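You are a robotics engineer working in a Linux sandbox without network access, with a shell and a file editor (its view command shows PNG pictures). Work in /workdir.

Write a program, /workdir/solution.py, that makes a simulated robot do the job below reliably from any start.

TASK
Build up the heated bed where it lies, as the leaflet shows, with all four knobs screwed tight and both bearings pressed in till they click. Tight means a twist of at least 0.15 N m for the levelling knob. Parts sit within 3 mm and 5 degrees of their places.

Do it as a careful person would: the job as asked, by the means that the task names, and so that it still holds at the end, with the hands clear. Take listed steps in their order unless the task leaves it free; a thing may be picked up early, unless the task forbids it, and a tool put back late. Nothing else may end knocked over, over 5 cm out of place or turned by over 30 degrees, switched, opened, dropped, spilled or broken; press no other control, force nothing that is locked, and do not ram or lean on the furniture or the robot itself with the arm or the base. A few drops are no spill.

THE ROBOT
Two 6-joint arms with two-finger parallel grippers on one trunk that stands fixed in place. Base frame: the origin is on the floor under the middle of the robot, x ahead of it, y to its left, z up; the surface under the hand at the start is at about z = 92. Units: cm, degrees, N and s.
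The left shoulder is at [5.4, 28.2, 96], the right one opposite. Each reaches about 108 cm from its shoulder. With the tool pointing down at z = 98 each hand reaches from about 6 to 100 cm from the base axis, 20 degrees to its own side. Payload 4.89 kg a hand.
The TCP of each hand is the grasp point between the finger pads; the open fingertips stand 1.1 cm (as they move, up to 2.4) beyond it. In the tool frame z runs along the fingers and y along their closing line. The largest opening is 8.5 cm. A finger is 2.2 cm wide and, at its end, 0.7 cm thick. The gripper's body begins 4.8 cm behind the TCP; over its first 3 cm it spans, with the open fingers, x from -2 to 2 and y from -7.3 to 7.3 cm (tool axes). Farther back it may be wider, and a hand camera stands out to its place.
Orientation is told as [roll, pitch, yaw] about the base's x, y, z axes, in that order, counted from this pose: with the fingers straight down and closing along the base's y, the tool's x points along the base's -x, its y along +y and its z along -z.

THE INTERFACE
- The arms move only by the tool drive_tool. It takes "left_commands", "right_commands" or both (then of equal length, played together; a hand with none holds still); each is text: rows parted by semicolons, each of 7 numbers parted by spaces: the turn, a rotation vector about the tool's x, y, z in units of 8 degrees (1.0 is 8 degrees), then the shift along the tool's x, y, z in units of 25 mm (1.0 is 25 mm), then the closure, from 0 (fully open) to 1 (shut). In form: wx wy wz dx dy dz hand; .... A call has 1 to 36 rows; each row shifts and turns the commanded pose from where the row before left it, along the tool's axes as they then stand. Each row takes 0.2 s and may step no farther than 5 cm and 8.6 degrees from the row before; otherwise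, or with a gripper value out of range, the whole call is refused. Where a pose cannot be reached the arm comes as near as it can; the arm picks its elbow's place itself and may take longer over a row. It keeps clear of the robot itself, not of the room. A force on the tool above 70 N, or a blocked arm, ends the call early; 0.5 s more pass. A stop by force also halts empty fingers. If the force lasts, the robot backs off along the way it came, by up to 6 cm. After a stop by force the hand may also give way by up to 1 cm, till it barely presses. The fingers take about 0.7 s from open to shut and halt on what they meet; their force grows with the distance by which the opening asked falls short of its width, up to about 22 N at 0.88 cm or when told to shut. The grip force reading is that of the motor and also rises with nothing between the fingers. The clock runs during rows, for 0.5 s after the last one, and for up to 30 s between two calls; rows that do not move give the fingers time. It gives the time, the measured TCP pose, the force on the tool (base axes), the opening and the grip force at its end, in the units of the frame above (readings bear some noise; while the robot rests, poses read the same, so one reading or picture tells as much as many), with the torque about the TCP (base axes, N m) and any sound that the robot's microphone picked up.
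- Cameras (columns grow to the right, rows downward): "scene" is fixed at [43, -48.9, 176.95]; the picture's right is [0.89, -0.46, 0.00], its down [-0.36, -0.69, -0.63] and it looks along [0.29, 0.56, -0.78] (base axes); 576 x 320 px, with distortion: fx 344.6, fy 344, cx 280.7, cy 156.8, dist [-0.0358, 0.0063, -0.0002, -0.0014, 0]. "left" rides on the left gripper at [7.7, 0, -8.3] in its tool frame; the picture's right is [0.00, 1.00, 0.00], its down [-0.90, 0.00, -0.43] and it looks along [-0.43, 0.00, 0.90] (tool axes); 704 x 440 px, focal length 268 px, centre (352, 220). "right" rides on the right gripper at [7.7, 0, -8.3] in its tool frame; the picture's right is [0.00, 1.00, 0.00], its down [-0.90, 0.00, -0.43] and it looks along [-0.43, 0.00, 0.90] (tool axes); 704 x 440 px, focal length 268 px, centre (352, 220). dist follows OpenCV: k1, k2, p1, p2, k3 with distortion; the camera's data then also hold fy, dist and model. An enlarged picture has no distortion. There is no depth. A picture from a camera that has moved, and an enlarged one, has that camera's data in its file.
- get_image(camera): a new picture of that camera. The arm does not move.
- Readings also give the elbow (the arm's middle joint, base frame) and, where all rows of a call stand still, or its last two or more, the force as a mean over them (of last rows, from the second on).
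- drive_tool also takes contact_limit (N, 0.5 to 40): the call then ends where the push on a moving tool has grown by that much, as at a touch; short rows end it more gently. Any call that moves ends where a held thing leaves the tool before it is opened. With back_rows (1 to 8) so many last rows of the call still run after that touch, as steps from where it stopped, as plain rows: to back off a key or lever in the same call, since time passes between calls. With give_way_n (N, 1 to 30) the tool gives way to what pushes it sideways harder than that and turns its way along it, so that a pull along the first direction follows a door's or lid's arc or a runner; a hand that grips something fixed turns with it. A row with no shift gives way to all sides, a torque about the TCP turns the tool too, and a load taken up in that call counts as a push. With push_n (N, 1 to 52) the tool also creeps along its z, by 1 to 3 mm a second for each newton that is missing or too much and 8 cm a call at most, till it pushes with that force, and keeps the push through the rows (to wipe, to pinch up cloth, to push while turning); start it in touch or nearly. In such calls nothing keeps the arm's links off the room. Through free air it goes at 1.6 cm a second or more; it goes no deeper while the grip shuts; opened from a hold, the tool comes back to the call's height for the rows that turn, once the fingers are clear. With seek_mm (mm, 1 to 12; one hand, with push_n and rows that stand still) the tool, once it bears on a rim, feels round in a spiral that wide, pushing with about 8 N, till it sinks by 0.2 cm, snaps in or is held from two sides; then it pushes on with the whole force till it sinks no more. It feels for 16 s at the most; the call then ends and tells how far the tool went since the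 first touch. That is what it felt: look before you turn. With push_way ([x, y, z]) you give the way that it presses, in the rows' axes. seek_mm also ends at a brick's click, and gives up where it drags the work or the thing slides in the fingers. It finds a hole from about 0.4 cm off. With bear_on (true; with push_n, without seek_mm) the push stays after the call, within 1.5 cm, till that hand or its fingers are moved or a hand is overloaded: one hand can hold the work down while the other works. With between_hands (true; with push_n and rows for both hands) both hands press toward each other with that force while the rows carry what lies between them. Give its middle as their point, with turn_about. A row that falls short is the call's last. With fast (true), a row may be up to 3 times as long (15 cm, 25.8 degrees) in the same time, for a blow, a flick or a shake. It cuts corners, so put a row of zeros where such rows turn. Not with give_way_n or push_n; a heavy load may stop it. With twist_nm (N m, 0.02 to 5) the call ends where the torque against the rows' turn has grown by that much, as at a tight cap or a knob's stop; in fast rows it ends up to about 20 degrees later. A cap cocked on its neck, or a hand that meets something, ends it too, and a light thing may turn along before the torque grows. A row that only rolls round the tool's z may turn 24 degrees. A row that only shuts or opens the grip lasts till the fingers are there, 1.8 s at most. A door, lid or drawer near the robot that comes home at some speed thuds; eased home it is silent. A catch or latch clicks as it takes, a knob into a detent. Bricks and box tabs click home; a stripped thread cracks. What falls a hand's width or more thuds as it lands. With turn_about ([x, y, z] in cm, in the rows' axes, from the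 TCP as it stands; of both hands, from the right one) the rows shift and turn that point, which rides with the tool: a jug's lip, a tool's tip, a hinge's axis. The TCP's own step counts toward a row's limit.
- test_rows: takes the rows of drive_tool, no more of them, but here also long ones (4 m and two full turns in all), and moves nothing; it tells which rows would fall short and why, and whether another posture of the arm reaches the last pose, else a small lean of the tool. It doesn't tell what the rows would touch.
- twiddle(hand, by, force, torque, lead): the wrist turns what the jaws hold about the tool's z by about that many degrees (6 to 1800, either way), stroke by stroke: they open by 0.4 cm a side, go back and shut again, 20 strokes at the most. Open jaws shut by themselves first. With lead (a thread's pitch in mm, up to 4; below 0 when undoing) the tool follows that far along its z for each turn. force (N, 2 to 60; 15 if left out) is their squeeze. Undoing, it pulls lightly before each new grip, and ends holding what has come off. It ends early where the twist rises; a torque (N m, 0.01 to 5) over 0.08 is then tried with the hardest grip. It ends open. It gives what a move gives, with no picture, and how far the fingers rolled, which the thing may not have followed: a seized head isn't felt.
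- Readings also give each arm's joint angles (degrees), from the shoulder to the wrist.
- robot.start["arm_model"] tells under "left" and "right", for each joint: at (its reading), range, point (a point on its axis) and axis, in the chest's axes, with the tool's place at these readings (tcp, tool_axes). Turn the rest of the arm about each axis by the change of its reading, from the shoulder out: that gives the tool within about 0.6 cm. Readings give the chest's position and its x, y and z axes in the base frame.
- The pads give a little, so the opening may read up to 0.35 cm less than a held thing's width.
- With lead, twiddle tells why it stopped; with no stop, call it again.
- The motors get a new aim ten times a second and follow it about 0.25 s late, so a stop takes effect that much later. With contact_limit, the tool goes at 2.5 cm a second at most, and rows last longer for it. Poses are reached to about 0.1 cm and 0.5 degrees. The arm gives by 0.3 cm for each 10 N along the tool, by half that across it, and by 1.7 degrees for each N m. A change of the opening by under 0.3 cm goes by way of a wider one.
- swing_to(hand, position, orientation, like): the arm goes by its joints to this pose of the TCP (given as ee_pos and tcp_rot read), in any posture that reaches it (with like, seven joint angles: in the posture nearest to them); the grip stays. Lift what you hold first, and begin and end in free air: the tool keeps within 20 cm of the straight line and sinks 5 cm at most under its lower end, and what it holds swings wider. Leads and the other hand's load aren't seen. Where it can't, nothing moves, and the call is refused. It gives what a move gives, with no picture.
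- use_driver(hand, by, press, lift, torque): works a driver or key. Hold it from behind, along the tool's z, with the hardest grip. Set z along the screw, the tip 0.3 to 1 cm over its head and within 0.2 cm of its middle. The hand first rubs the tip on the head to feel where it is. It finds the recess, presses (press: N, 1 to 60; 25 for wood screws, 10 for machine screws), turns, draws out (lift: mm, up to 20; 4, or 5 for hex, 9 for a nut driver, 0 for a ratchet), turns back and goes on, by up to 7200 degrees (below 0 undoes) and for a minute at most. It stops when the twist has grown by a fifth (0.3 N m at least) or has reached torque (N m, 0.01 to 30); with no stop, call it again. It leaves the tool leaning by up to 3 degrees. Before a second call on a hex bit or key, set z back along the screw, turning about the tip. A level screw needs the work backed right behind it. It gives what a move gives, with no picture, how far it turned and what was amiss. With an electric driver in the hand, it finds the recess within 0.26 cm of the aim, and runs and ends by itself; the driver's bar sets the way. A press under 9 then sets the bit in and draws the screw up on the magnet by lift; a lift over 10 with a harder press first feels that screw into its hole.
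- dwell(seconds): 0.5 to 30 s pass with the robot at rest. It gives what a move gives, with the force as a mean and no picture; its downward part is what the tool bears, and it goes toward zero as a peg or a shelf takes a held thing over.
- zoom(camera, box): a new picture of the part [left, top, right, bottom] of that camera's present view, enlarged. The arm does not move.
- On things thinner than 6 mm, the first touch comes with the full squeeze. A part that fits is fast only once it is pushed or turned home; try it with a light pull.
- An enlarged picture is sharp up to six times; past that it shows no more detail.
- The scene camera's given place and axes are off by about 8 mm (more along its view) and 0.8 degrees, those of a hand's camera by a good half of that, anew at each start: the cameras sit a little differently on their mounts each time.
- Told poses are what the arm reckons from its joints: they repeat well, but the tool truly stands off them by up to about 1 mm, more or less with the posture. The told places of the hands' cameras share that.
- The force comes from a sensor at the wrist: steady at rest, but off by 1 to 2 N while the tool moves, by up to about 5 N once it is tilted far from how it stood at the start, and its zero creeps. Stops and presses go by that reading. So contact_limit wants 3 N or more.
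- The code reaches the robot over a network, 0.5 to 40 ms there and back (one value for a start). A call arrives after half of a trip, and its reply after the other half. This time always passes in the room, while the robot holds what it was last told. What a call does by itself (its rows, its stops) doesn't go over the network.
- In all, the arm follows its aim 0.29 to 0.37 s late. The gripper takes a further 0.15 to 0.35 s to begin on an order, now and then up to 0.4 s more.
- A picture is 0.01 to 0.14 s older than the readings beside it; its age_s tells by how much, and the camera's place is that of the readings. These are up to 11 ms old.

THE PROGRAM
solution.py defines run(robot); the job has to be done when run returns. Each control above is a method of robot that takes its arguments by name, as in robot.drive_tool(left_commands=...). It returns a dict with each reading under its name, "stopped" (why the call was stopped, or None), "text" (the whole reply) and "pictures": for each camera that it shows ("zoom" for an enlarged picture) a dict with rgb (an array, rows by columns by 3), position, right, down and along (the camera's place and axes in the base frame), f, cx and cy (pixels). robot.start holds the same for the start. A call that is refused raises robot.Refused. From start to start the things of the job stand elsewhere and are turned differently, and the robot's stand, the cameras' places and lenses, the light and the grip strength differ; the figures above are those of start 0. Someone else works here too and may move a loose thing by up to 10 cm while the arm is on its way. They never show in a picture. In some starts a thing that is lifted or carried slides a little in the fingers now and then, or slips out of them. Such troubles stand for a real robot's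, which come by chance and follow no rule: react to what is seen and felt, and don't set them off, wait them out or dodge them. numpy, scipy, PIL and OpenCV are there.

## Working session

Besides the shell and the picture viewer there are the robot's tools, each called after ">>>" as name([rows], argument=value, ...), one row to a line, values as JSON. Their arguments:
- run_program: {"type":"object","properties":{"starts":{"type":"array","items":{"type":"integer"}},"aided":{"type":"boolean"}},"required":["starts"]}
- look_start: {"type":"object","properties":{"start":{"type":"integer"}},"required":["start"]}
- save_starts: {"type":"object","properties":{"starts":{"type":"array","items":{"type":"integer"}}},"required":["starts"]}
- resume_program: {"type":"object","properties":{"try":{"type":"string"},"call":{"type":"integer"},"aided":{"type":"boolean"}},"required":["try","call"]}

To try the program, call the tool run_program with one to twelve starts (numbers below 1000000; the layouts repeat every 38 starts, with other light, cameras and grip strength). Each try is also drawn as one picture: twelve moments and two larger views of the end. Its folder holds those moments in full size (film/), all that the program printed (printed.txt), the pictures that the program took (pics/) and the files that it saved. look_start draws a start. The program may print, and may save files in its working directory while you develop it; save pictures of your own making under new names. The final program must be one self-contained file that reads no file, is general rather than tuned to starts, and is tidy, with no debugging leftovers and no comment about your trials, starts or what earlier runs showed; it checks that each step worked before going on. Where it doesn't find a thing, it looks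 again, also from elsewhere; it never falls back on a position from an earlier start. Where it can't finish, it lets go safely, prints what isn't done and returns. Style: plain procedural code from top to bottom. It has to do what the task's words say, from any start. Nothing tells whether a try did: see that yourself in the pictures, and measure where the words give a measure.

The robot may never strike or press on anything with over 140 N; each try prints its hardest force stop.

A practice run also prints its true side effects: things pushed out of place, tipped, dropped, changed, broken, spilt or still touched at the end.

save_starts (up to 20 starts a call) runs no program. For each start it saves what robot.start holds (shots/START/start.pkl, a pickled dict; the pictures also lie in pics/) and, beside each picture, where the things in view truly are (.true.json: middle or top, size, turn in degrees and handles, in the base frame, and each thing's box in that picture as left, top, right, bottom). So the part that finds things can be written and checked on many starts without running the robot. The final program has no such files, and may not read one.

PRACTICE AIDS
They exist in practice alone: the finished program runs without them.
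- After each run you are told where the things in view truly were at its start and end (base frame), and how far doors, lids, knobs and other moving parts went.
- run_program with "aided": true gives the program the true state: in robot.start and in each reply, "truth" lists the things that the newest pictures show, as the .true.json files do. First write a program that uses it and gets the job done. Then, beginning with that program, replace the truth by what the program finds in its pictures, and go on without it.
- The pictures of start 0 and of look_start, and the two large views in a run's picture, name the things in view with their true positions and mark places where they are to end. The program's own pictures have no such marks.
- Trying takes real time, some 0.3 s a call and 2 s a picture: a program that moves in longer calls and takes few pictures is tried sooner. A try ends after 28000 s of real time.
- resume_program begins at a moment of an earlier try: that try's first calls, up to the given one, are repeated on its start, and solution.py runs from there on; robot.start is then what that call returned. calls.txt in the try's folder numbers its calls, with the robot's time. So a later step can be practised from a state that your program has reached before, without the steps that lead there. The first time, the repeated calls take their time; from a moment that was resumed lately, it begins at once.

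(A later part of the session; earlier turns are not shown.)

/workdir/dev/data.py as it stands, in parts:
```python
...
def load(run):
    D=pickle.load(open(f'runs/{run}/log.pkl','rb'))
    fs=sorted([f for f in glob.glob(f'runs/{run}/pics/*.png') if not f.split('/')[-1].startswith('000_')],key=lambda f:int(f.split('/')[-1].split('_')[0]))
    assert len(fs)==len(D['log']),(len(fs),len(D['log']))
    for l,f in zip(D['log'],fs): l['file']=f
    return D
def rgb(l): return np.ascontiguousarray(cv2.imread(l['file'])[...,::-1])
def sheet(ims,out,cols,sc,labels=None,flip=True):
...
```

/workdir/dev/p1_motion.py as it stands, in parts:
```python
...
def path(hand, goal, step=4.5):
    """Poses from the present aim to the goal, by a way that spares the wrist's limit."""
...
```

```bash
cd /workdir; ls -la . dev runs; cat dev/p1_motion.py
```

```text
.:
total 44
drwxr-xr-x  7 agent agent 4096 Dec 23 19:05 .
drwxr-xr-x 22 root  root  4096 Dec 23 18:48 ..
drwxr-xr-x  2 agent agent 4096 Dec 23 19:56 dev
drwxr-xr-x  2 agent agent 4096 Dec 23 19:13 pics
drwxr-xr-x 17 agent agent 4096 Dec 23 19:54 runs
drwxr-xr-x 40 agent agent 4096 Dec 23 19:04 shots
-rw-r--r--  1 agent agent 8896 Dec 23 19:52 solution.py
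drwxr-xr-x  3 agent agent 4096 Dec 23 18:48 start0
-rw-r--r--  1 agent agent  707 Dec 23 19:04 tools_truth.py

dev:
total 52
drwxr-xr-x 2 agent agent 4096 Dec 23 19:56 .
drwxr-xr-x 7 agent agent 4096 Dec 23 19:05 ..
-rw-r--r-- 1 agent agent 2482 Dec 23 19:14 ba0.py
-rw-r--r-- 1 agent agent 5142 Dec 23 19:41 base.py
-rw-r--r-- 1 agent agent  232 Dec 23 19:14 c0.npy
-rw-r--r-- 1 agent agent 2787 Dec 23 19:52 collect.py
-rw-r--r-- 1 agent agent  942 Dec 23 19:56 data.py
-rw-r--r-- 1 agent agent  748 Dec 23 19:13 mlog.py
-rw-r--r-- 1 agent agent  494 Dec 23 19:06 mont.py
-rw-r--r-- 1 agent agent 6109 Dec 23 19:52 p1_motion.py
-rw-r--r-- 1 agent agent 3287 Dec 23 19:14 rect.py

runs:
total 68
drwxr-xr-x 17 agent agent 4096 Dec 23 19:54 .
drwxr-xr-x  7 agent agent 4096 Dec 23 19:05 ..
drwxr-xr-x  3 agent agent 4096 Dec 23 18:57 002_start1
drwxr-xr-x  4 agent agent 4096 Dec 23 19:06 004_start0
drwxr-xr-x  4 agent agent 4096 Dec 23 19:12 005_start0
drwxr-xr-x  4 agent agent 4096 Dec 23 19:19 006_start11
drwxr-xr-x  4 agent agent 4096 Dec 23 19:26 007_start11
drwxr-xr-x  3 agent agent 4096 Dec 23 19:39 008_start11
drwxr-xr-x  4 agent agent 4096 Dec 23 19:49 009_start11
drwxr-xr-x  4 agent agent 4096 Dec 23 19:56 010_start12
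drwxr-xr-x  4 agent agent 4096 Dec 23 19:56 010_start15
drwxr-xr-x  4 agent agent 4096 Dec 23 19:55 010_start23
drwxr-xr-x  4 agent agent 4096 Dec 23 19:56 010_start3
drwxr-xr-x  4 agent agent 4096 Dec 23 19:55 010_start30
drwxr-xr-x  4 agent agent 4096 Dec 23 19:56 010_start4
drwxr-xr-x  4 agent agent 4096 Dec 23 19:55 010_start5
drwxr-xr-x  4 agent agent 4096 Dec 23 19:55 010_start9
"""Builds up the print bed unit: bracket, spacers, carriage plate, knobs, bearings."""
import itertools
from types import SimpleNamespace

import cv2
import numpy as np
from scipy.ndimage import gaussian_filter1d, map_coordinates
from scipy.spatial.transform import Rotation

HANDS = ("left", "right")
UP = np.array([0.0, 0.0, 1.0])
TOOL_DOWN = np.diag([-1.0, 1.0, -1.0])
TABLE_Z = 92.0
CAMERA_AT = np.array([7.7, 0.0, -8.3])
CAMERA_AXES = np.array([[0, 1, 0], [-0.903, 0, -0.4296], [-0.4296, 0, 0.903]]).T

# What the program knows at present; a pose is a pair (position, rotation matrix).
now = SimpleNamespace()


class Trouble(Exception):
    """A step did not work out."""


# ---------------------------------------------------------------- poses

def unit(v):
    return v / np.linalg.norm(v, axis=-1, keepdims=True)


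def turn(axis, degrees):
    return cv2.Rodrigues(np.asarray(axis, float) * np.radians(degrees))[0]


def turn_vector(R):
    """The rotation vector of a matrix, in degrees."""
    return Rotation.from_matrix(R).as_rotvec(degrees=True)


def lean_vector(up):
    """The shortest rotation (degrees) that takes the vertical to this direction."""
    axis = np.cross(UP, up)
    size = np.linalg.norm(axis)
    if size < 1e-9:
        return np.array([0.0 if up[2] > 0 else 180.0, 0.0, 0.0])
    return axis / size * np.degrees(np.arctan2(size, up[2]))


def heading(v):
    return np.degrees(np.arctan2(v[1], v[0]))


def wrap(degrees):
    return (degrees + 180) % 360 - 180


def tool_axes(yaw, tilt):
    """Fingers down, then tilted about their closing line so that they point toward yaw."""
    return turn(UP, yaw) @ turn([0, 1, 0], -tilt) @ TOOL_DOWN


def compose(a, b):
    return a[0] + a[1] @ b[0], a[1] @ b[1]


def inverse(a):
    return -a[1].T @ a[0], a[1].T


def shifted(pose, by):
    return pose[0] + by, pose[1]


def placed(pose, points):
    return pose[0] + points @ pose[1].T


# ---------------------------------------------------------------- arms

def read_arm(start, hand):
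    """The arm's main lengths, from its joint model."""
    model = start["arm_model"][hand]
    point = np.array(model["point"])
    side = np.array(model["axis"][1])
    upper, fore = (np.linalg.norm(np.cross(point[b] - point[a], side)) for a, b in ((1, 3), (3, 4)))
    wrist = point[6] - point[5]
    tool_z = np.array(model["tool_axes"][2])
    return SimpleNamespace(
        base=point[0] + start["chest position"], length=upper + fore,
        offset=(point[5] - point[0]) @ side, wrist=np.linalg.norm(np.cross(wrist, tool_z)),
        tool=(model["tcp"] - point[5]) @ tool_z)


def posture(hand, pose):
    """For a tool pose: cm of reach to spare, the heading of the arm and the wrist's roll."""
    arm, (p, R) = now.arm[hand], pose
    v = p - arm.tool * R[:, 2] - arm.base
    angle = np.arctan2(v[1], v[0]) - np.arcsin(np.clip(arm.offset / np.hypot(v[0], v[1]), -1, 1))
    side = np.array([-np.sin(angle), np.cos(angle), 0.0])
    out = unit(np.cross(R[:, 2], side))
    spare = arm.length - np.linalg.norm(v - arm.wrist * out - arm.offset * side)
    roll = np.arctan2(-R[:, 1] @ out, -R[:, 0] @ out)
    return spare, np.degrees(angle), np.degrees(roll)


def within_reach(hand, pose, spare=0.5):
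    """The pose, drawn level toward the shoulder as far as the arm needs."""
    inward = unit((now.arm[hand].base - pose[0]) * [1, 1, 0])
    for _ in range(12):
        short = spare - posture(hand, pose)[0]
        if short < 0.02:
            break
        pose = shifted(pose, inward * short)
    return pose


def tool_pose(hand):
    R = Rotation.from_euler("xyz", now.reading[hand + "_tcp_rot"], degrees=True).as_matrix()
    return np.array(now.reading[hand + "_ee_pos"]), R @ TOOL_DOWN


def opening(hand):
    return now.reading[hand + "_opening"]


def tip_length(width):
    """How far the fingertips stand beyond the TCP at this opening."""
    return np.sqrt(5.715 ** 2 - (width / 2 - 0.52) ** 2) - 3.25


def path(hand, goal, step=4.5):
    """Poses from the present aim to the goal, by a way that spares the wrist's limit."""
    ends = []
    for p, R in (now.aim[hand], goal):
        lean = lean_vector(-R[:, 2])
        arm_heading = posture(hand, (p, R))[1]
        yaw = heading((turn(lean, -1) @ R @ TOOL_DOWN)[:, 0])
        ends.append(np.r_[p, lean, arm_heading + wrap(yaw - arm_heading)])
    change = ends[1] - ends[0]
    count = max(1, int(np.ceil(max(np.linalg.norm(change[:3]) / step, np.linalg.norm(change[3:]) / 7.5))))
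    poses = []
    for k in range(1, count):
        e = ends[0] + change * k / count
        poses.append(within_reach(hand, (e[:3], turn(e[3:6], 1) @ turn(UP, e[6]) @ TOOL_DOWN), 0.2))
    return poses + [goal]


def drive(hand, poses, width=None, most_turn=8.5, **options):
    """Runs the tool through the poses with this opening; returns why it stopped, or None."""
    if width is not None:
        now.closure[hand] = float(np.clip(1 - width / 8.5, 0, 1))
    rows = []
    last = now.aim[hand]
    for pose in poses:
        shift, R = compose(inverse(last), pose)
        spin = turn_vector(R)
        count = max(1, int(np.ceil(max(np.linalg.norm(shift) / 4.9, np.linalg.norm(spin) / most_turn))))
        for k in range(count):
            row = np.r_[spin / count / 8, turn(spin, -k / count) @ shift / count / 2.5, now.closure[hand]]
            rows.append(" ".join(f"{v:.5f}" for v in row))
        last = pose
    for first in range(0, len(rows), 36):
        reply = now.robot.drive_tool(**{hand + "_commands": "; ".join(rows[first:first + 36])}, **options)
        now.reading = reply
        now.sounds += str(reply.get("heard", ""))
        why = reply["stopped"] or ("out of reach" if "out of reach" in reply["text"] else None)
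        if why:
            now.aim[hand] = tool_pose(hand)
            return why
    now.aim[hand] = last
    return None


def hold_still(hand, rows=1, width=None, **options):
    return drive(hand, [now.aim[hand]] * rows, width, **options)


def move(hand, goal, width=None, step=4.5, **options):
    return drive(hand, path(hand, goal, step), width, **options)
```

```bash
cd /workdir; cat dev/collect.py; cat dev/data.py; cat tools_truth.py; cat dev/ba0.py
```

```text
import pickle,time
LOG=[]
def setup(robot):
    now.robot=robot; now.reading=robot.start; now.sounds=''
    now.arm={h:read_arm(robot.start,h) for h in HANDS}
    now.aim={h:tool_pose(h) for h in HANDS}; now.closure={h:0. for h in HANDS}
def snap(h,P,size,tag):
    p,R=tool_pose(h); q=(np.array(P)-p-R@CAMERA_AT)@(R@CAMERA_AXES); f=268.4
    u,v=q[:2]/q[2]*f+[352,220]; hh=np.clip(size/2*f/q[2],440/12,220); hw=hh*1.6
    u=np.clip(u,hw,704-hw); v=np.clip(v,hh,440-hh); t=time.time()
    r=now.robot.zoom(camera=h,box=[int(u-hw),int(v-hh),int(u+hw),int(v+hh)])
    pic=dict(r['pictures']['zoom']); pic.pop('rgb')
    LOG.append(dict(tag=tag,hand=h,pic=pic,tool=(p,R),P=P,w=opening(h),truth=r.get('truth'),dt=time.time()-t)); return r
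def view(h,P,dyaw,tilt,dist,off=0):
    yaw=heading(P-now.arm[h].base)+dyaw
    R=tool_axes(yaw,tilt); a=np.radians(25.4+off)
    p=P-dist*R@[-np.sin(a),0,np.cos(a)]-R@CAMERA_AT; p[2]=max(p[2],101.5)
    goal=within_reach(h,(p,R),1.0)
    w=drive(h,path(h,goal)+[goal]*2)
    if w: print(h,w,goal[0])
def run(robot):
    t0=time.time(); setup(robot); T={}
    def note(r):
        for t in r['truth']: T[(t['name'],tuple(t['centre']))]=t
    note(robot.start)
    side={'left':1,'right':-1}
    park=lambda h: (move(h,(np.array([tool_pose(h)[0][0],tool_pose(h)[0][1],max(108,tool_pose(h)[0][2])]),now.aim[h][1])),move(h,(np.array([42,40*side[h],120.]),tool_axes(0,0))))
    be=[t['centre'] for t in T.values() if 'bearing' in t['name']]
    bed=[t['centre'] for t in T.values() if t['name']=='heated bed']
    B=np.array([min(b[0] for b in be)+2.1,be[0][1]-31,93.2]) if len(be)==2 else np.array(bed[0][:2]+[93.2])
    park('left');park('right')
    for h in HANDS:
        for dy in (8,32):
            goal=(np.array([B[0]-18,B[1]+dy*side[h],122]),tool_axes(0,15)); drive(h,path(h,goal)+[goal]*2)
            note(snap(h,B,999,'survey'))
        for dyaw,tilt,dist,off in ((0,20,36,12),(-70,0,22,0),(0,-10,23,10),(70,0,22,0),(0,25,22,-3)):
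            view(h,B,dyaw,tilt,dist,off); snap(h,B,22,'calib')
        park(h)
    todo=[];seen=set()
    for t in T.values():
        n=t['name']
        if 'bed' in n: continue
        if t['tilt']>12 or n not in seen or t['foot_top_z'][0]==92.2: todo.append(t); seen.add(n)
    for h in HANDS:
        for t in sorted(todo,key=lambda t:t['centre'][1]):
            P=np.array(t['centre'])
            if (P[1]>0)!=(h=='left'): continue
            for dyaw in (-35,35):
                view(h,P,dyaw,10,24 if 'plate' in t['name'] else 22); snap(h,P,18 if 'plate' in t['name'] else 13,t['name']); LOG[-1]['thing']=t
        park(h)
    pickle.dump(dict(log=LOG,truth=list(T.values()),bed=B),open('log.pkl','wb'))
    print(round(time.time()-t0),round(sum(l['dt'] for l in LOG)),len(LOG),time.strftime('%X'))
import pickle,glob,re,cv2,numpy as np
def load(run):
    D=pickle.load(open(f'runs/{run}/log.pkl','rb'))
    fs=sorted([f for f in glob.glob(f'runs/{run}/pics/*.png') if not f.split('/')[-1].startswith('000_')],key=lambda f:int(f.split('/')[-1].split('_')[0]))
    assert len(fs)==len(D['log']),(len(fs),len(D['log']))
    for l,f in zip(D['log'],fs): l['file']=f
    return D
def rgb(l): return np.ascontiguousarray(cv2.imread(l['file'])[...,::-1])
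def sheet(ims,out,cols,sc,labels=None,flip=True):
    w,h=int(ims[0].shape[1]*sc),int(ims[0].shape[0]*sc)
    W=np.zeros((h*((len(ims)+cols-1)//cols),w*cols,3),np.uint8)
    for k,im in enumerate(ims):
        im=im[::-1,::-1] if flip else im
        im=cv2.resize(np.ascontiguousarray(im[...,::-1]),(w,h),interpolation=cv2.INTER_AREA)
        if labels: cv2.putText(im,str(labels[k]),(3,14),0,.45,(0,255,255),1)
        W[k//cols*h:k//cols*h+h,k%cols*w:k%cols*w+w]=im
    cv2.imwrite(out,W)
import json,pickle,sys
def truth(i):
    out={}
    for c in ('scene','left','right'):
        for t in json.load(open(f'shots/{i}/pics/000_{c}.true.json'))['things']:
            out[(t['name'],tuple(t['centre']))]=t
    return [out[k] for k in sorted(out)]
if __name__=='__main__':
  for i in range(38):
    s=pickle.load(open(f'shots/{i}/start.pkl','rb'))
    print(i,s['left_ee_pos'],s['right_ee_pos'],s['chest position'],s['pictures']['scene']['position'])
    print('   ',' | '.join(f"{t['name'].split()[-1][:4] if 'spacer' not in t['name'] else t['name'][:4]} {t['centre'][0]:.0f},{t['centre'][1]:.0f},{t['foot_top_z'][0]} y{t['yaw']:.0f}"+(f" T{t['tilt']}" if t['tilt'] else '') for t in truth(i)))
import pickle,numpy as np,sys,cv2
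sys.path.insert(0,'dev')
from base import *
from scipy.optimize import least_squares
from scipy.ndimage import map_coordinates,gaussian_filter1d
np.set_printoptions(precision=3,suppress=True,linewidth=160)
L=pickle.load(open('runs/005_start0/log.pkl','rb'))
def cam(pic,c):
    C=np.stack([pic['right'],pic['down'],pic['along']],1)
    return pic['position']+C@c[:3], C@Rot.from_rotvec(np.radians(c[3:6])).as_matrix()
def pr(pic,c,P):
    o,C=cam(pic,c); q=(np.atleast_2d(P)-o)@C
    return q[:,:2]/q[:,2:]*pic['f']+[pic['cx'],pic['cy']]
def bedpts(b,pic):
    x,y,z,yaw,sx,sy,th=b; t=np.linspace(-.95,.95,40); P=[];T=[]
    R=Rot.from_euler('z',yaw,degrees=True).as_matrix()
    for n,d,a,s in (([1,0,0],[0,1,0],sx,sy),([-1,0,0],[0,-1,0],sx,sy),([0,1,0],[-1,0,0],sy,sx),([0,-1,0],[1,0,0],sy,sx)):
        n=R@n;d=R@d; m=np.array([x,y,z])+n*a/2
        if (pic['position']-m)@n>0: m=m-[0,0,th]
        P.append(m+t[:,None]*d*s/2);T.append(np.tile(n,(len(t),1)));
    return np.vstack(P),np.vstack(T)
def search(ch,uv,n,R):
    s=np.arange(-R,R+.01,.5); X=uv[:,None,:]+s[None,:,None]*n[:,None,:]
    v=map_coordinates(ch,[X[...,1]-.5,X[...,0]-.5],order=1,cval=np.nan)
    g=-gaussian_filter1d(v,2,axis=1,order=1); ok=np.isfinite(g).all(1); g=np.nan_to_num(g)
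    k=np.clip(g.argmax(1),1,len(s)-2); i=np.arange(len(k)); a,b,c=g[i,k-1],g[i,k],g[i,k+1]
    d=s[k]+.5*np.clip(.5*(a-c)/np.minimum(a-2*b+c,-1e-6),-1,1)
    return uv+d[:,None]*n, ok&(b>4)
if __name__=='__main__':
  pics=[l['pic'] for l in L if l['tag']=='bed']
  x=np.array([0,0,0,0,0,0,79.3,10,93.2,0,16,16,0.02])
  for R in (25,10,4,3):
    obs=[]
    for p in pics:
        im=p['rgb'].astype(float); ch=im[...,0]-(im[...,1]+im[...,2])/2
        P,N=bedpts(x[6:],p); T=np.cross(N,[0,0,1]); uv=pr(p,x,P); t=pr(p,x,P+.01*T)-uv; n=t[:,::-1]*[1,-1]; n/=np.linalg.norm(n,axis=1)[:,None]
        n*=np.sign(((pr(p,x,P+.01*N)-uv)*n).sum(1))[:,None]
        e,ok=search(ch,uv,n,R); obs.append((p,e,n,ok))
    f=lambda x:np.concatenate([((pr(p,x,bedpts(x[6:],p)[0])-e)*n).sum(1)[ok] for p,e,n,ok in obs])
    s=least_squares(lambda x:np.r_[f(x),100*(x[10:12]-16),100*(x[12]-0.02)],x,loss='soft_l1',f_scale=.5); x=s.x
    print(x,np.median(abs(s.fun)),len(s.fun))
  print(np.sqrt(np.diag(np.linalg.inv(s.jac.T@s.jac))))
  for p,e,n,ok in obs: r=((pr(p,x,bedpts(x[6:],p)[0])-e)*n).sum(1); print([round(np.median(r[i*40:i*40+40][ok[i*40:i*40+40]]),2) for i in range(4)])
  np.save('dev/c0.npy',x)
```

```bash
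cd /workdir; python tools_truth.py | cut -c1-520 | sed -n 1,76p | awk 'NR%2==0' | head -12; python - <<'E'
import sys; sys.path.insert(0,'dev')
from data import *
D=load('010_start3')
print(D['bed']); 
for t in D['truth']: print(t)
print([(l['tag'],l['hand']) for l in D['log']])
print(D['log'][0]['pic'])
sheet([rgb(l) for l in D['log'] if l['tag']=='survey'],'pics/s3.png',2,1.0)
E
```

```text
    brac 68,42,92.9 y107 | plat 82,29,92.9 y-86 | knob 66,2,92.9 y-140 | knob 67,10,92.9 y-54 | knob 67,-7,92.9 y-53 | knob 70,-29,92.0 y60 | bear 77,41,92.8 y-90 T11 | bear 84,41,92.8 y-90 T11 | long 78,-6,92.9 y-29 | long 82,-2,92.9 y-17 | long 102,-22,92.0 y-150 | shor 87,-22,92.9 y119
    brac 96,8,92.9 y71 | plat 71,19,92.9 y-77 | knob 70,-41,92.0 y135 | knob 72,-19,92.9 y68 | knob 82,-19,92.9 y-168 | knob 87,-32,92.9 y76 | bear 82,31,92.8 y-90 T11 | bear 89,31,92.8 y-90 T11 | long 66,-21,92.0 y162 | long 71,-34,92.9 y71 | long 71,-6,92.9 y-143 | shor 79,-28,92.9 y47
    brac 80,-9,92.9 y21 | plat 86,22,92.9 y82 | knob 70,-26,92.9 y-149 | knob 72,-35,92.0 y164 | knob 73,-13,92.9 y159 | knob 86,-27,92.9 y-26 | bear 82,36,92.8 y-90 T11 | bear 89,36,92.8 y-90 T11 | long 71,-21,92.9 y162 | long 73,9,92.9 y22 | long 85,-12,92.9 y115 | shor 97,-22,92.9 y-23
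    boar 74,10,92.0 y-90 | brac 58,8,92.0 y179 T90 | plat 60,30,92.0 y-133 T6 | bed 74,10,92.9 y-90 | knob 63,-9,92.9 y7 | knob 68,-20,92.9 y-67 | knob 75,-20,92.9 y-40 | knob 81,-3,92.9 y-58 | bear 72,41,92.8 y-90 T11 | bear 79,41,92.8 y-90 T11 | long 58,-13,92.0 y125 | long 70,-5,92.9 y103 | long 88,-23,92.9 y-71 | shor 75,-11,92.9 y-34
    brac 67,-3,92.0 y-99 | plat 70,16,92.9 y-118 | knob 68,-21,92.0 y-151 | knob 69,2,91.3 y-71 T38 | knob 76,-23,92.9 y-78 | knob 84,-41,91.6 y-17 T18 | bear 82,26,92.8 y-90 T11 | bear 89,26,92.8 y-90 T11 | long 68,-29,92.0 y19 | long 75,-42,91.8 y0 T90 | long 95,-37,92.9 y-5 | shor 92,-16,92.9 y-175
    brac 81,31,92.0 y-15 T22 | plat 82,14,92.9 y-86 | knob 66,-18,92.9 y-96 | knob 72,-17,92.9 y0 | knob 79,-31,92.9 y115 | knob 84,-39,92.9 y162 | bear 77,26,92.8 y-90 T11 | bear 84,26,92.8 y-90 T11 | long 68,-44,92.0 y12 | long 89,-27,92.9 y-130 | long 91,-37,92.9 y76 | shor 68,-29,92.9 y-111
    boar 79,0,92.0 y-90 | brac 66,-16,92.9 y-109 | plat 82,19,92.9 y-86 | bed 79,0,92.9 y-90 | knob 68,-24,92.9 y-12 | knob 74,-39,92.0 y-77 | knob 77,-28,92.9 y46 | knob 89,-35,92.9 y-114 | bear 77,31,92.8 y-90 T11 | bear 84,31,92.8 y-90 T11 | long 76,-21,92.9 y-179 | long 84,-14,92.9 y18 | long 91,-23,92.9 y160 | shor 80,-23,92.9 y175
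    brac 87,13,92.9 y6 | plat 77,14,92.9 y-86 | knob 61,-32,92.9 y57 | knob 72,-40,92.9 y68 | knob 77,-24,92.9 y39 | knob 81,-31,92.9 y128 | bear 72,26,92.8 y-90 T11 | bear 79,26,92.8 y-90 T11 | long 56,-3,92.0 y-49 | long 59,-7,91.6 y92 T90 | long 85,-36,92.9 y-142 | shor 87,-22,92.9 y-5
    brac 65,8,92.0 y19 | plat 70,26,92.9 y-179 | knob 66,-4,92.0 y-9 | knob 71,-27,92.9 y107 | knob 80,-33,92.9 y-180 | knob 93,-34,92.9 y-69 | bear 82,31,92.8 y-90 T11 | bear 89,31,92.8 y-90 T11 | long 68,-16,92.0 y-52 | long 74,17,92.9 y82 | long 96,-17,92.9 y-94 | shor 71,0,92.9 y73
    brac 62,9,92.0 y17 T90 | plat 77,18,92.9 y-167 | knob 67,-17,92.9 y-85 | knob 85,-43,92.2 y152 | knob 85,-30,92.9 y-24 | knob 86,-24,92.9 y154 | bear 77,31,92.8 y-90 T11 | bear 84,31,92.8 y-90 T11 | long 63,2,91.8 y89 T90 | long 72,-15,92.9 y-104 | long 91,3,92.9 y-60 | shor 68,4,92.9 y25
    boar 84,5,92.0 y-90 | brac 73,-10,92.9 y81 | plat 70,34,92.9 y-31 | bed 84,5,92.9 y-90 | knob 69,-4,91.3 y62 T33 | knob 72,-20,92.9 y17 | knob 85,-32,92.0 y-131 | knob 88,-14,92.9 y-26 | bear 82,36,92.8 y-90 T11 | bear 89,36,92.8 y-90 T11 | long 67,17,92.0 y-1 | long 74,17,92.9 y-42 | long 91,-23,92.9 y-65 | shor 64,-30,92.0 y-56
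    boar 69,0,92.0 y-90 | brac 58,-2,92.9 y-115 | plat 72,19,92.9 y-86 | bed 69,0,92.9 y-90 | knob 55,-31,92.9 y-4 | knob 55,-13,92.9 y-46 | knob 76,-21,92.9 y-84 | knob 78,-14,92.9 y36 | bear 67,31,92.8 y-90 T11 | bear 74,31,92.8 y-90 T11 | long 51,-4,92.0 y4 | long 59,13,92.9 y31 | long 60,-28,92.9 y-95 | shor 81,0,92.9 y-54
[74.3 10.  93.2]
{'name': 'cable bracket', 'centre': [58.3, 8.3, 92.8], 'size': [1.6, 3.9, 1.6], 'yaw': 179.0, 'tilt': 90, 'foot_top_z': [92.0, 93.6]}
{'name': 'short spacer', 'centre': [74.7, -11.2, 93.6], 'size': [1.6, 1.6, 1.4], 'yaw': -34.0, 'tilt': 0, 'foot_top_z': [92.9, 94.3]}
{'name': 'long spacer', 'centre': [87.7, -23.2, 93.8], 'size': [1.6, 1.6, 1.8], 'yaw': -71.0, 'tilt': 0, 'foot_top_z': [92.9, 94.7]}
{'name': 'long spacer', 'centre': [70.3, -5.3, 93.8], 'size': [1.6, 1.6, 1.8], 'yaw': 103.0, 'tilt': 0, 'foot_top_z': [92.9, 94.7]}
{'name': 'long spacer', 'centre': [57.9, -12.7, 92.9], 'size': [1.6, 1.6, 1.8], 'yaw': 125.0, 'tilt': 0, 'foot_top_z': [92.0, 93.8]}
{'name': 'carriage plate', 'centre': [59.7, 30.1, 93.9], 'size': [13.1, 13.1, 2.1], 'yaw': -133.0, 'tilt': 6, 'foot_top_z': [92.0, 95.9]}
{'name': 'levelling knob', 'centre': [68.5, -19.8, 93.6], 'size': [3.4, 3.4, 1.4], 'yaw': -67.0, 'tilt': 0, 'foot_top_z': [92.9, 94.3]}
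{'name': 'levelling knob', 'centre': [81.1, -3.4, 93.6], 'size': [3.4, 3.4, 1.4], 'yaw': -58.0, 'tilt': 0, 'foot_top_z': [92.9, 94.3]}
{'name': 'levelling knob', 'centre': [62.8, -9.0, 93.6], 'size': [3.4, 3.4, 1.4], 'yaw': 7.0, 'tilt': 0, 'foot_top_z': [92.9, 94.3]}
{'name': 'levelling knob', 'centre': [75.0, -20.5, 93.6], 'size': [3.4, 3.4, 1.4], 'yaw': -40.0, 'tilt': 0, 'foot_top_z': [92.9, 94.3]}
{'name': 'linear bearing', 'centre': [72.2, 41.0, 93.6], 'size': [4.5, 1.5, 1.5], 'yaw': -90.0, 'tilt': 11, 'foot_top_z': [92.8, 94.5]}
{'name': 'linear bearing', 'centre': [79.2, 41.0, 93.6], 'size': [4.5, 1.5, 1.5], 'yaw': -90.0, 'tilt': 11, 'foot_top_z': [92.8, 94.5]}
{'name': 'heated bed', 'centre': [74.3, 10.0, 94.5], 'size': [16.0, 16.0, 3.3], 'yaw': -90.0, 'tilt': 0, 'foot_top_z': [92.9, 96.2]}
{'name': 'bed kit board', 'centre': [74.3, 10.0, 92.6], 'size': [70.0, 29.0, 1.3], 'yaw': -90.0, 'tilt': 0, 'foot_top_z': [92.0, 93.3]}
[('survey', 'left'), ('survey', 'left'), ('calib', 'left'), ('calib', 'left'), ('calib', 'left'), ('calib', 'left'), ('calib', 'left'), ('survey', 'right'), ('survey', 'right'), ('calib', 'right'), ('calib', 'right'), ('calib', 'right'), ('calib', 'right'), ('calib', 'right'), ('cable bracket', 'left'), ('cable bracket', 'left'), ('carriage plate', 'left'), ('carriage plate', 'left'), ('linear bearing', 'left'), ('linear bearing', 'left'), ('long spacer', 'right'), ('long spacer', 'right'), ('levelling knob', 'right'), ('levelling knob', 'right'), ('short spacer', 'right'), ('short spacer', 'right')]
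{'position': array([ 46.77,  17.87, 127.96]), 'right': array([-2.0e-04,  1.0e+00, -1.8e-03]), 'down': array([0.7612, 0.0013, 0.6484]), 'along': array([ 0.6484, -0.0012, -0.7612]), 'f': 268.4, 'cx': 352.0, 'cy': 220.0, 'age_s': 0.038}
```

View /workdir/pics/s3.png

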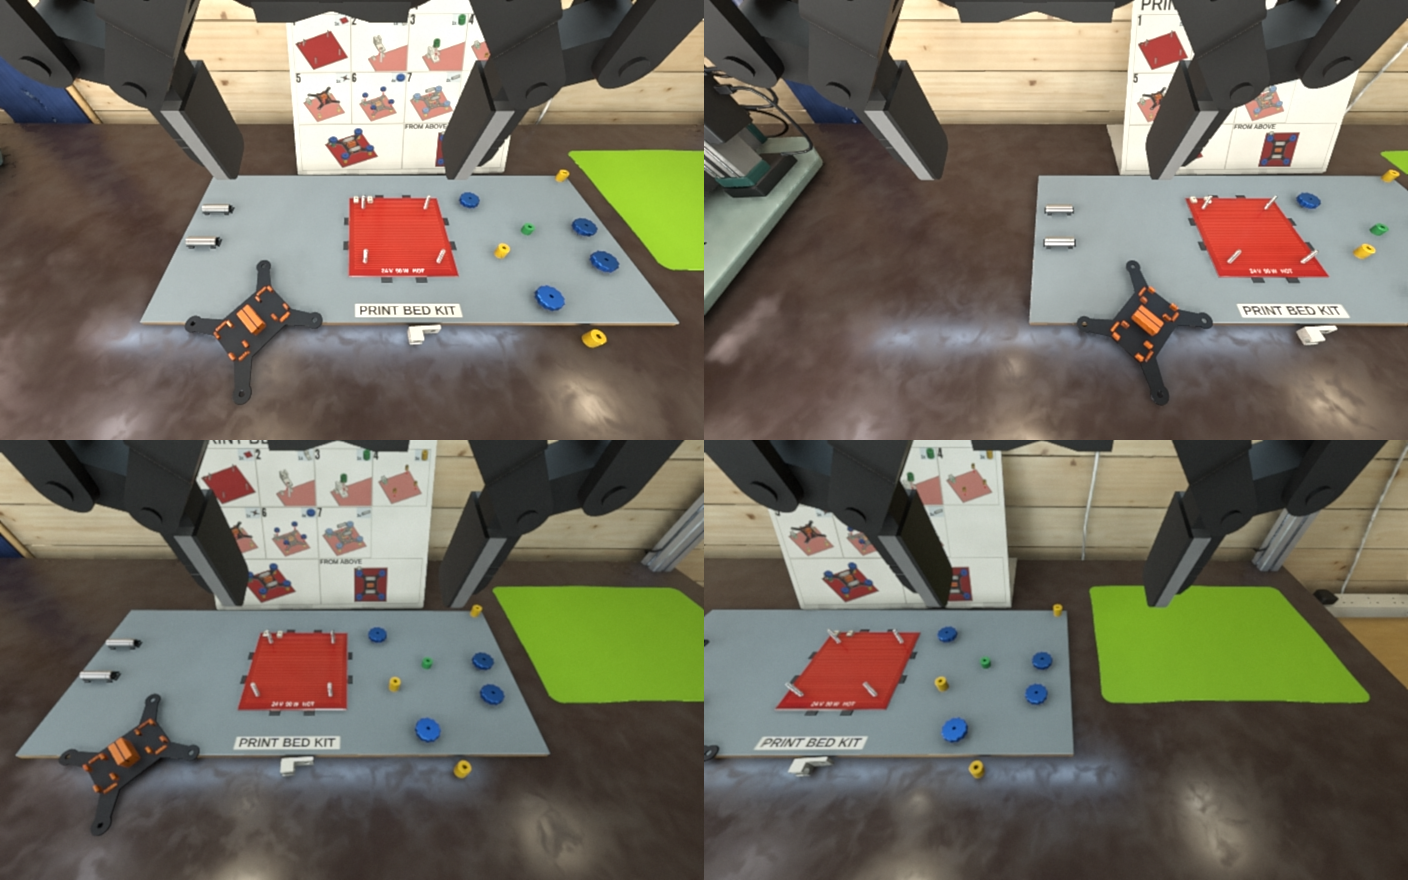

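```bash
cd /workdir; python - <<'E'
import sys; sys.path.insert(0,'dev')
from data import *
ims=[];lab=[]
for r in (3,4,5,9,12,15,23,30):
    D=load(f'010_start{r}')
    for l in D['log']:
        if l['tag']=='cable bracket': ims.append(rgb(l)[60:380,160:544]); lab.append(f"{r} {l['thing']['tilt']}")
sheet(ims,'pics/br.png',4,1.0,lab)
ims=[];lab=[]
for r in (3,4,5,9):
    D=load(f'010_start{r}')
    for l in D['log']:
        if l['tag']=='carriage plate': ims.append(rgb(l)); lab.append(f"{r} {l['thing']['tilt']}")
sheet(ims[:4],'pics/pl.png',2,1.0,lab)
E
```

```text
(no output)
```

View /workdir/pics/br.png

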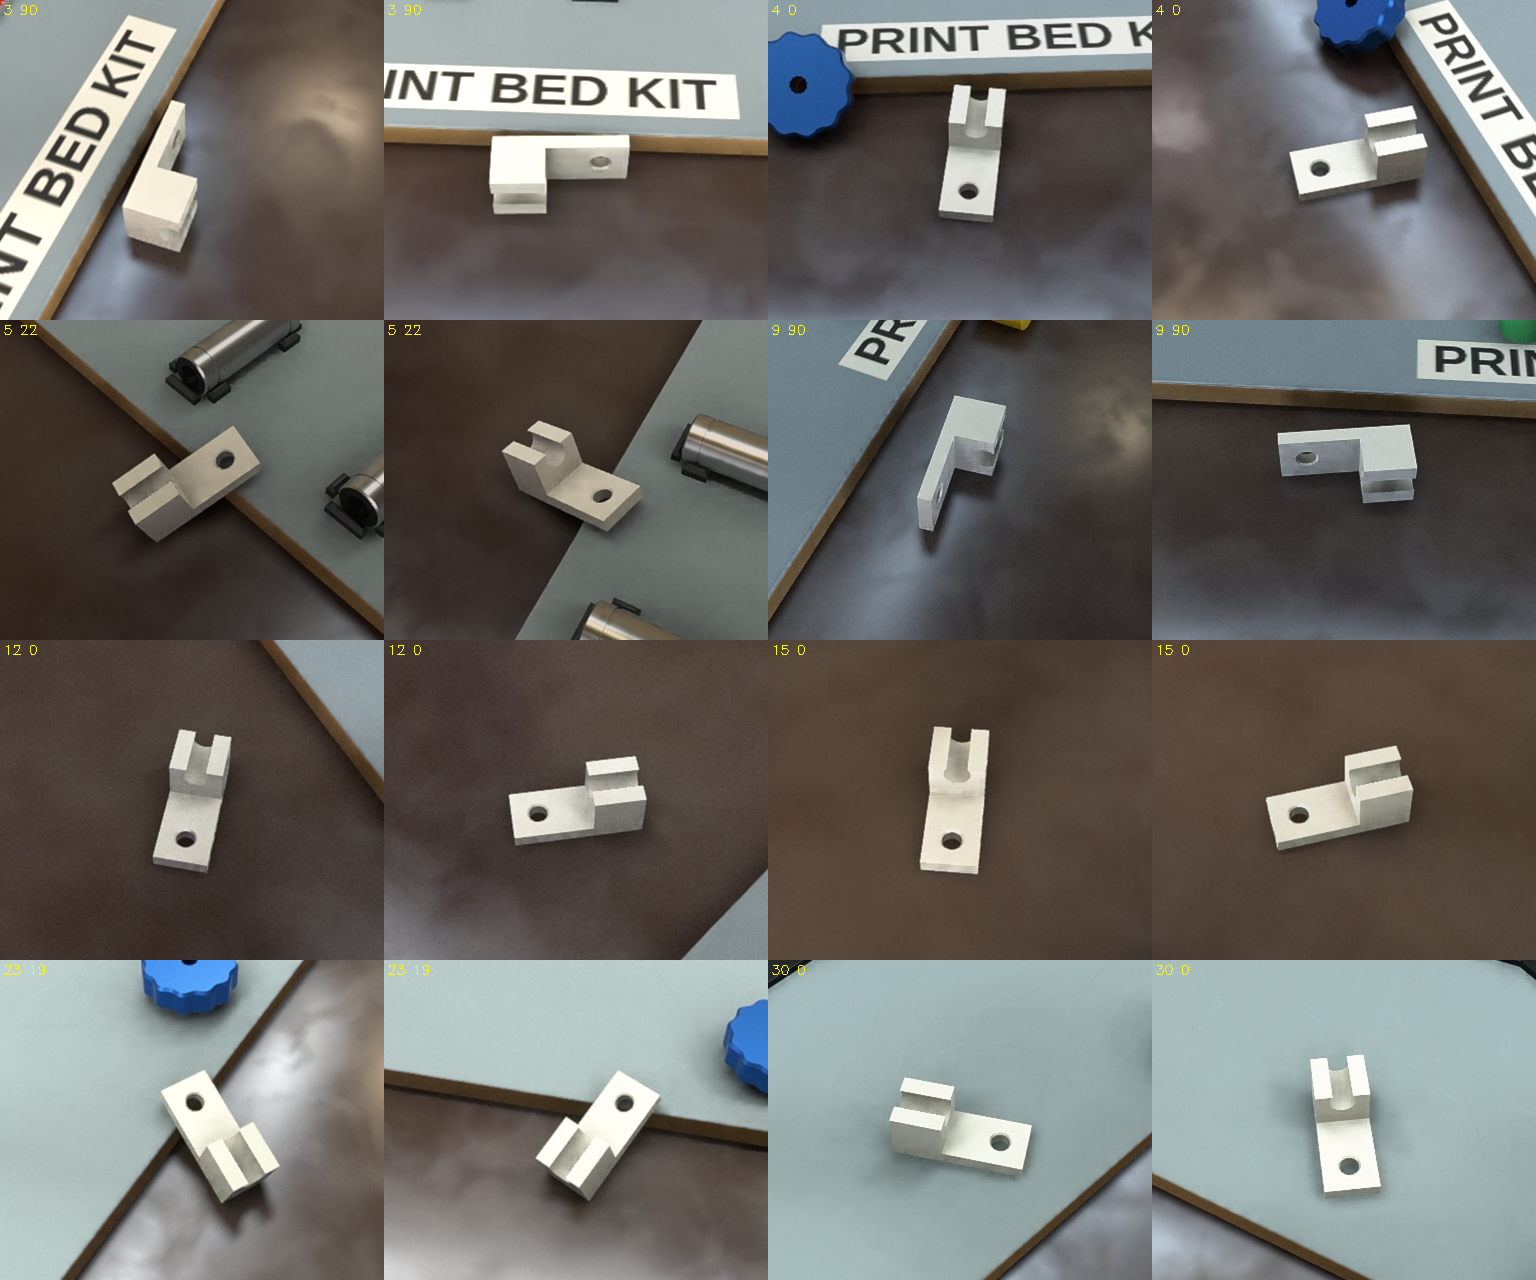

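View /workdir/pics/pl.png

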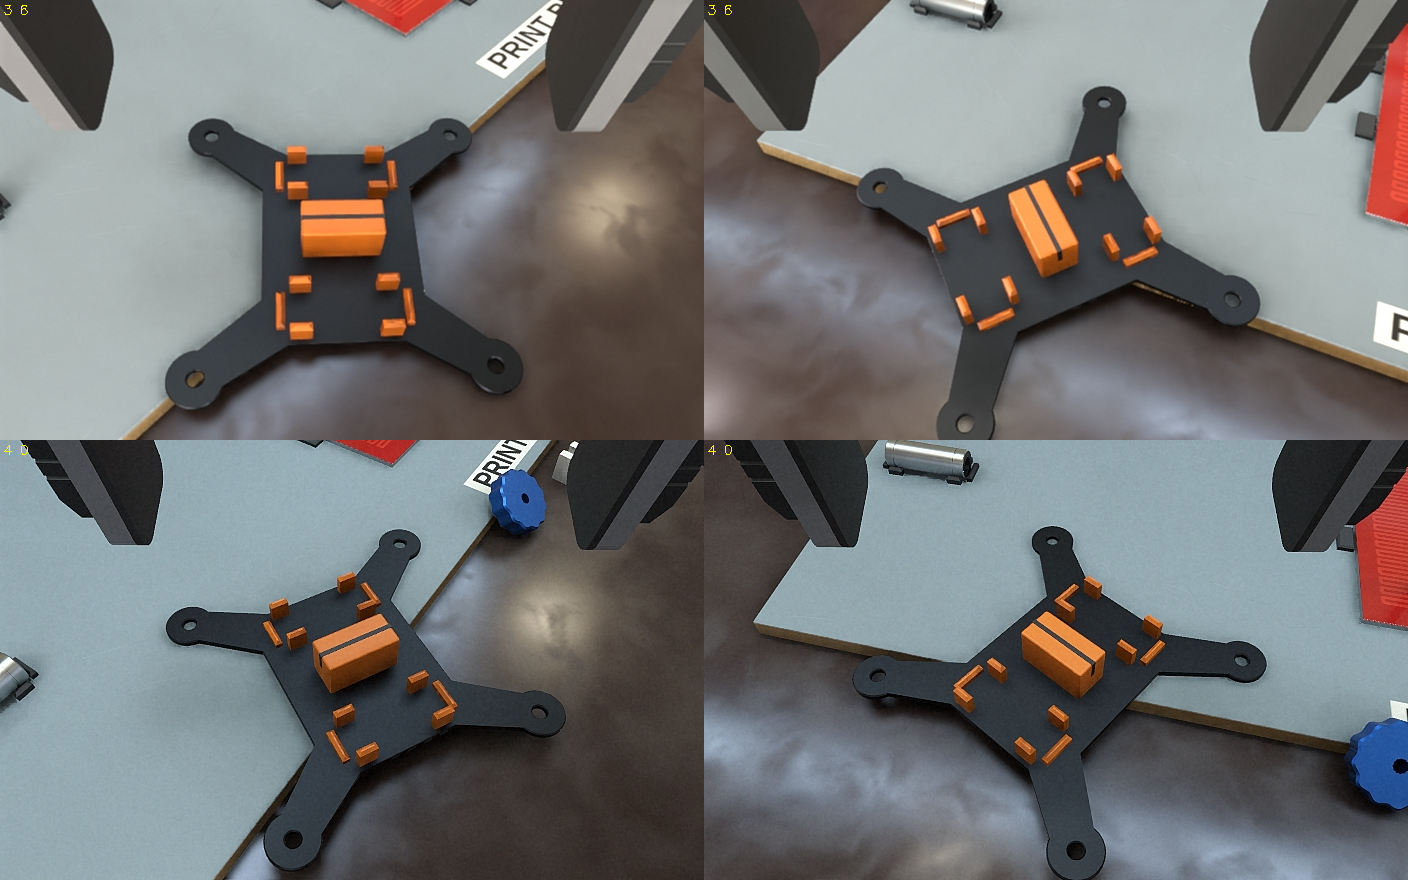

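```bash
cd /workdir; python - <<'E'
import sys; sys.path.insert(0,'dev')
from data import *
ims=[];lab=[]
for r in (4,5,12,23):
    D=load(f'010_start{r}')
    seen={}
    for l in D['log']:
        if l['tag'] in('linear bearing','levelling knob','long spacer'):
            k=(l['tag'],l['thing']['tilt']>12)
            if l['tag']!='linear bearing' and not k[1]: continue
            seen[k]=seen.get(k,0)+1
            if seen[k]<=2: ims.append(rgb(l)[100:340,208:496]); lab.append(f"{r} {l['thing']['tilt']}")
sheet(ims,'pics/br.png',5,1.0,lab)
import pickle
L=pickle.load(open('runs/007_start11/log.pkl','rb'))
print([(i,l['tag']) for i,l in enumerate(L)]); print(L[0].keys())
E
```

```text
[(0, 'br'), (1, 'br'), (2, 'sp'), (3, 'sp'), (4, 'sp'), (5, 'sp'), (6, 'sp'), (7, 'sp'), (8, 'sp'), (9, 'sp'), (10, 'sp'), (11, 'sp'), (12, 'sp'), (13, 'pl'), (14, 'pl'), (15, 'pl'), (16, 'kn'), (17, 'kn')]
dict_keys(['tag', 'hand', 'pic', 'p', 'R', 'joints', 'truth'])
```

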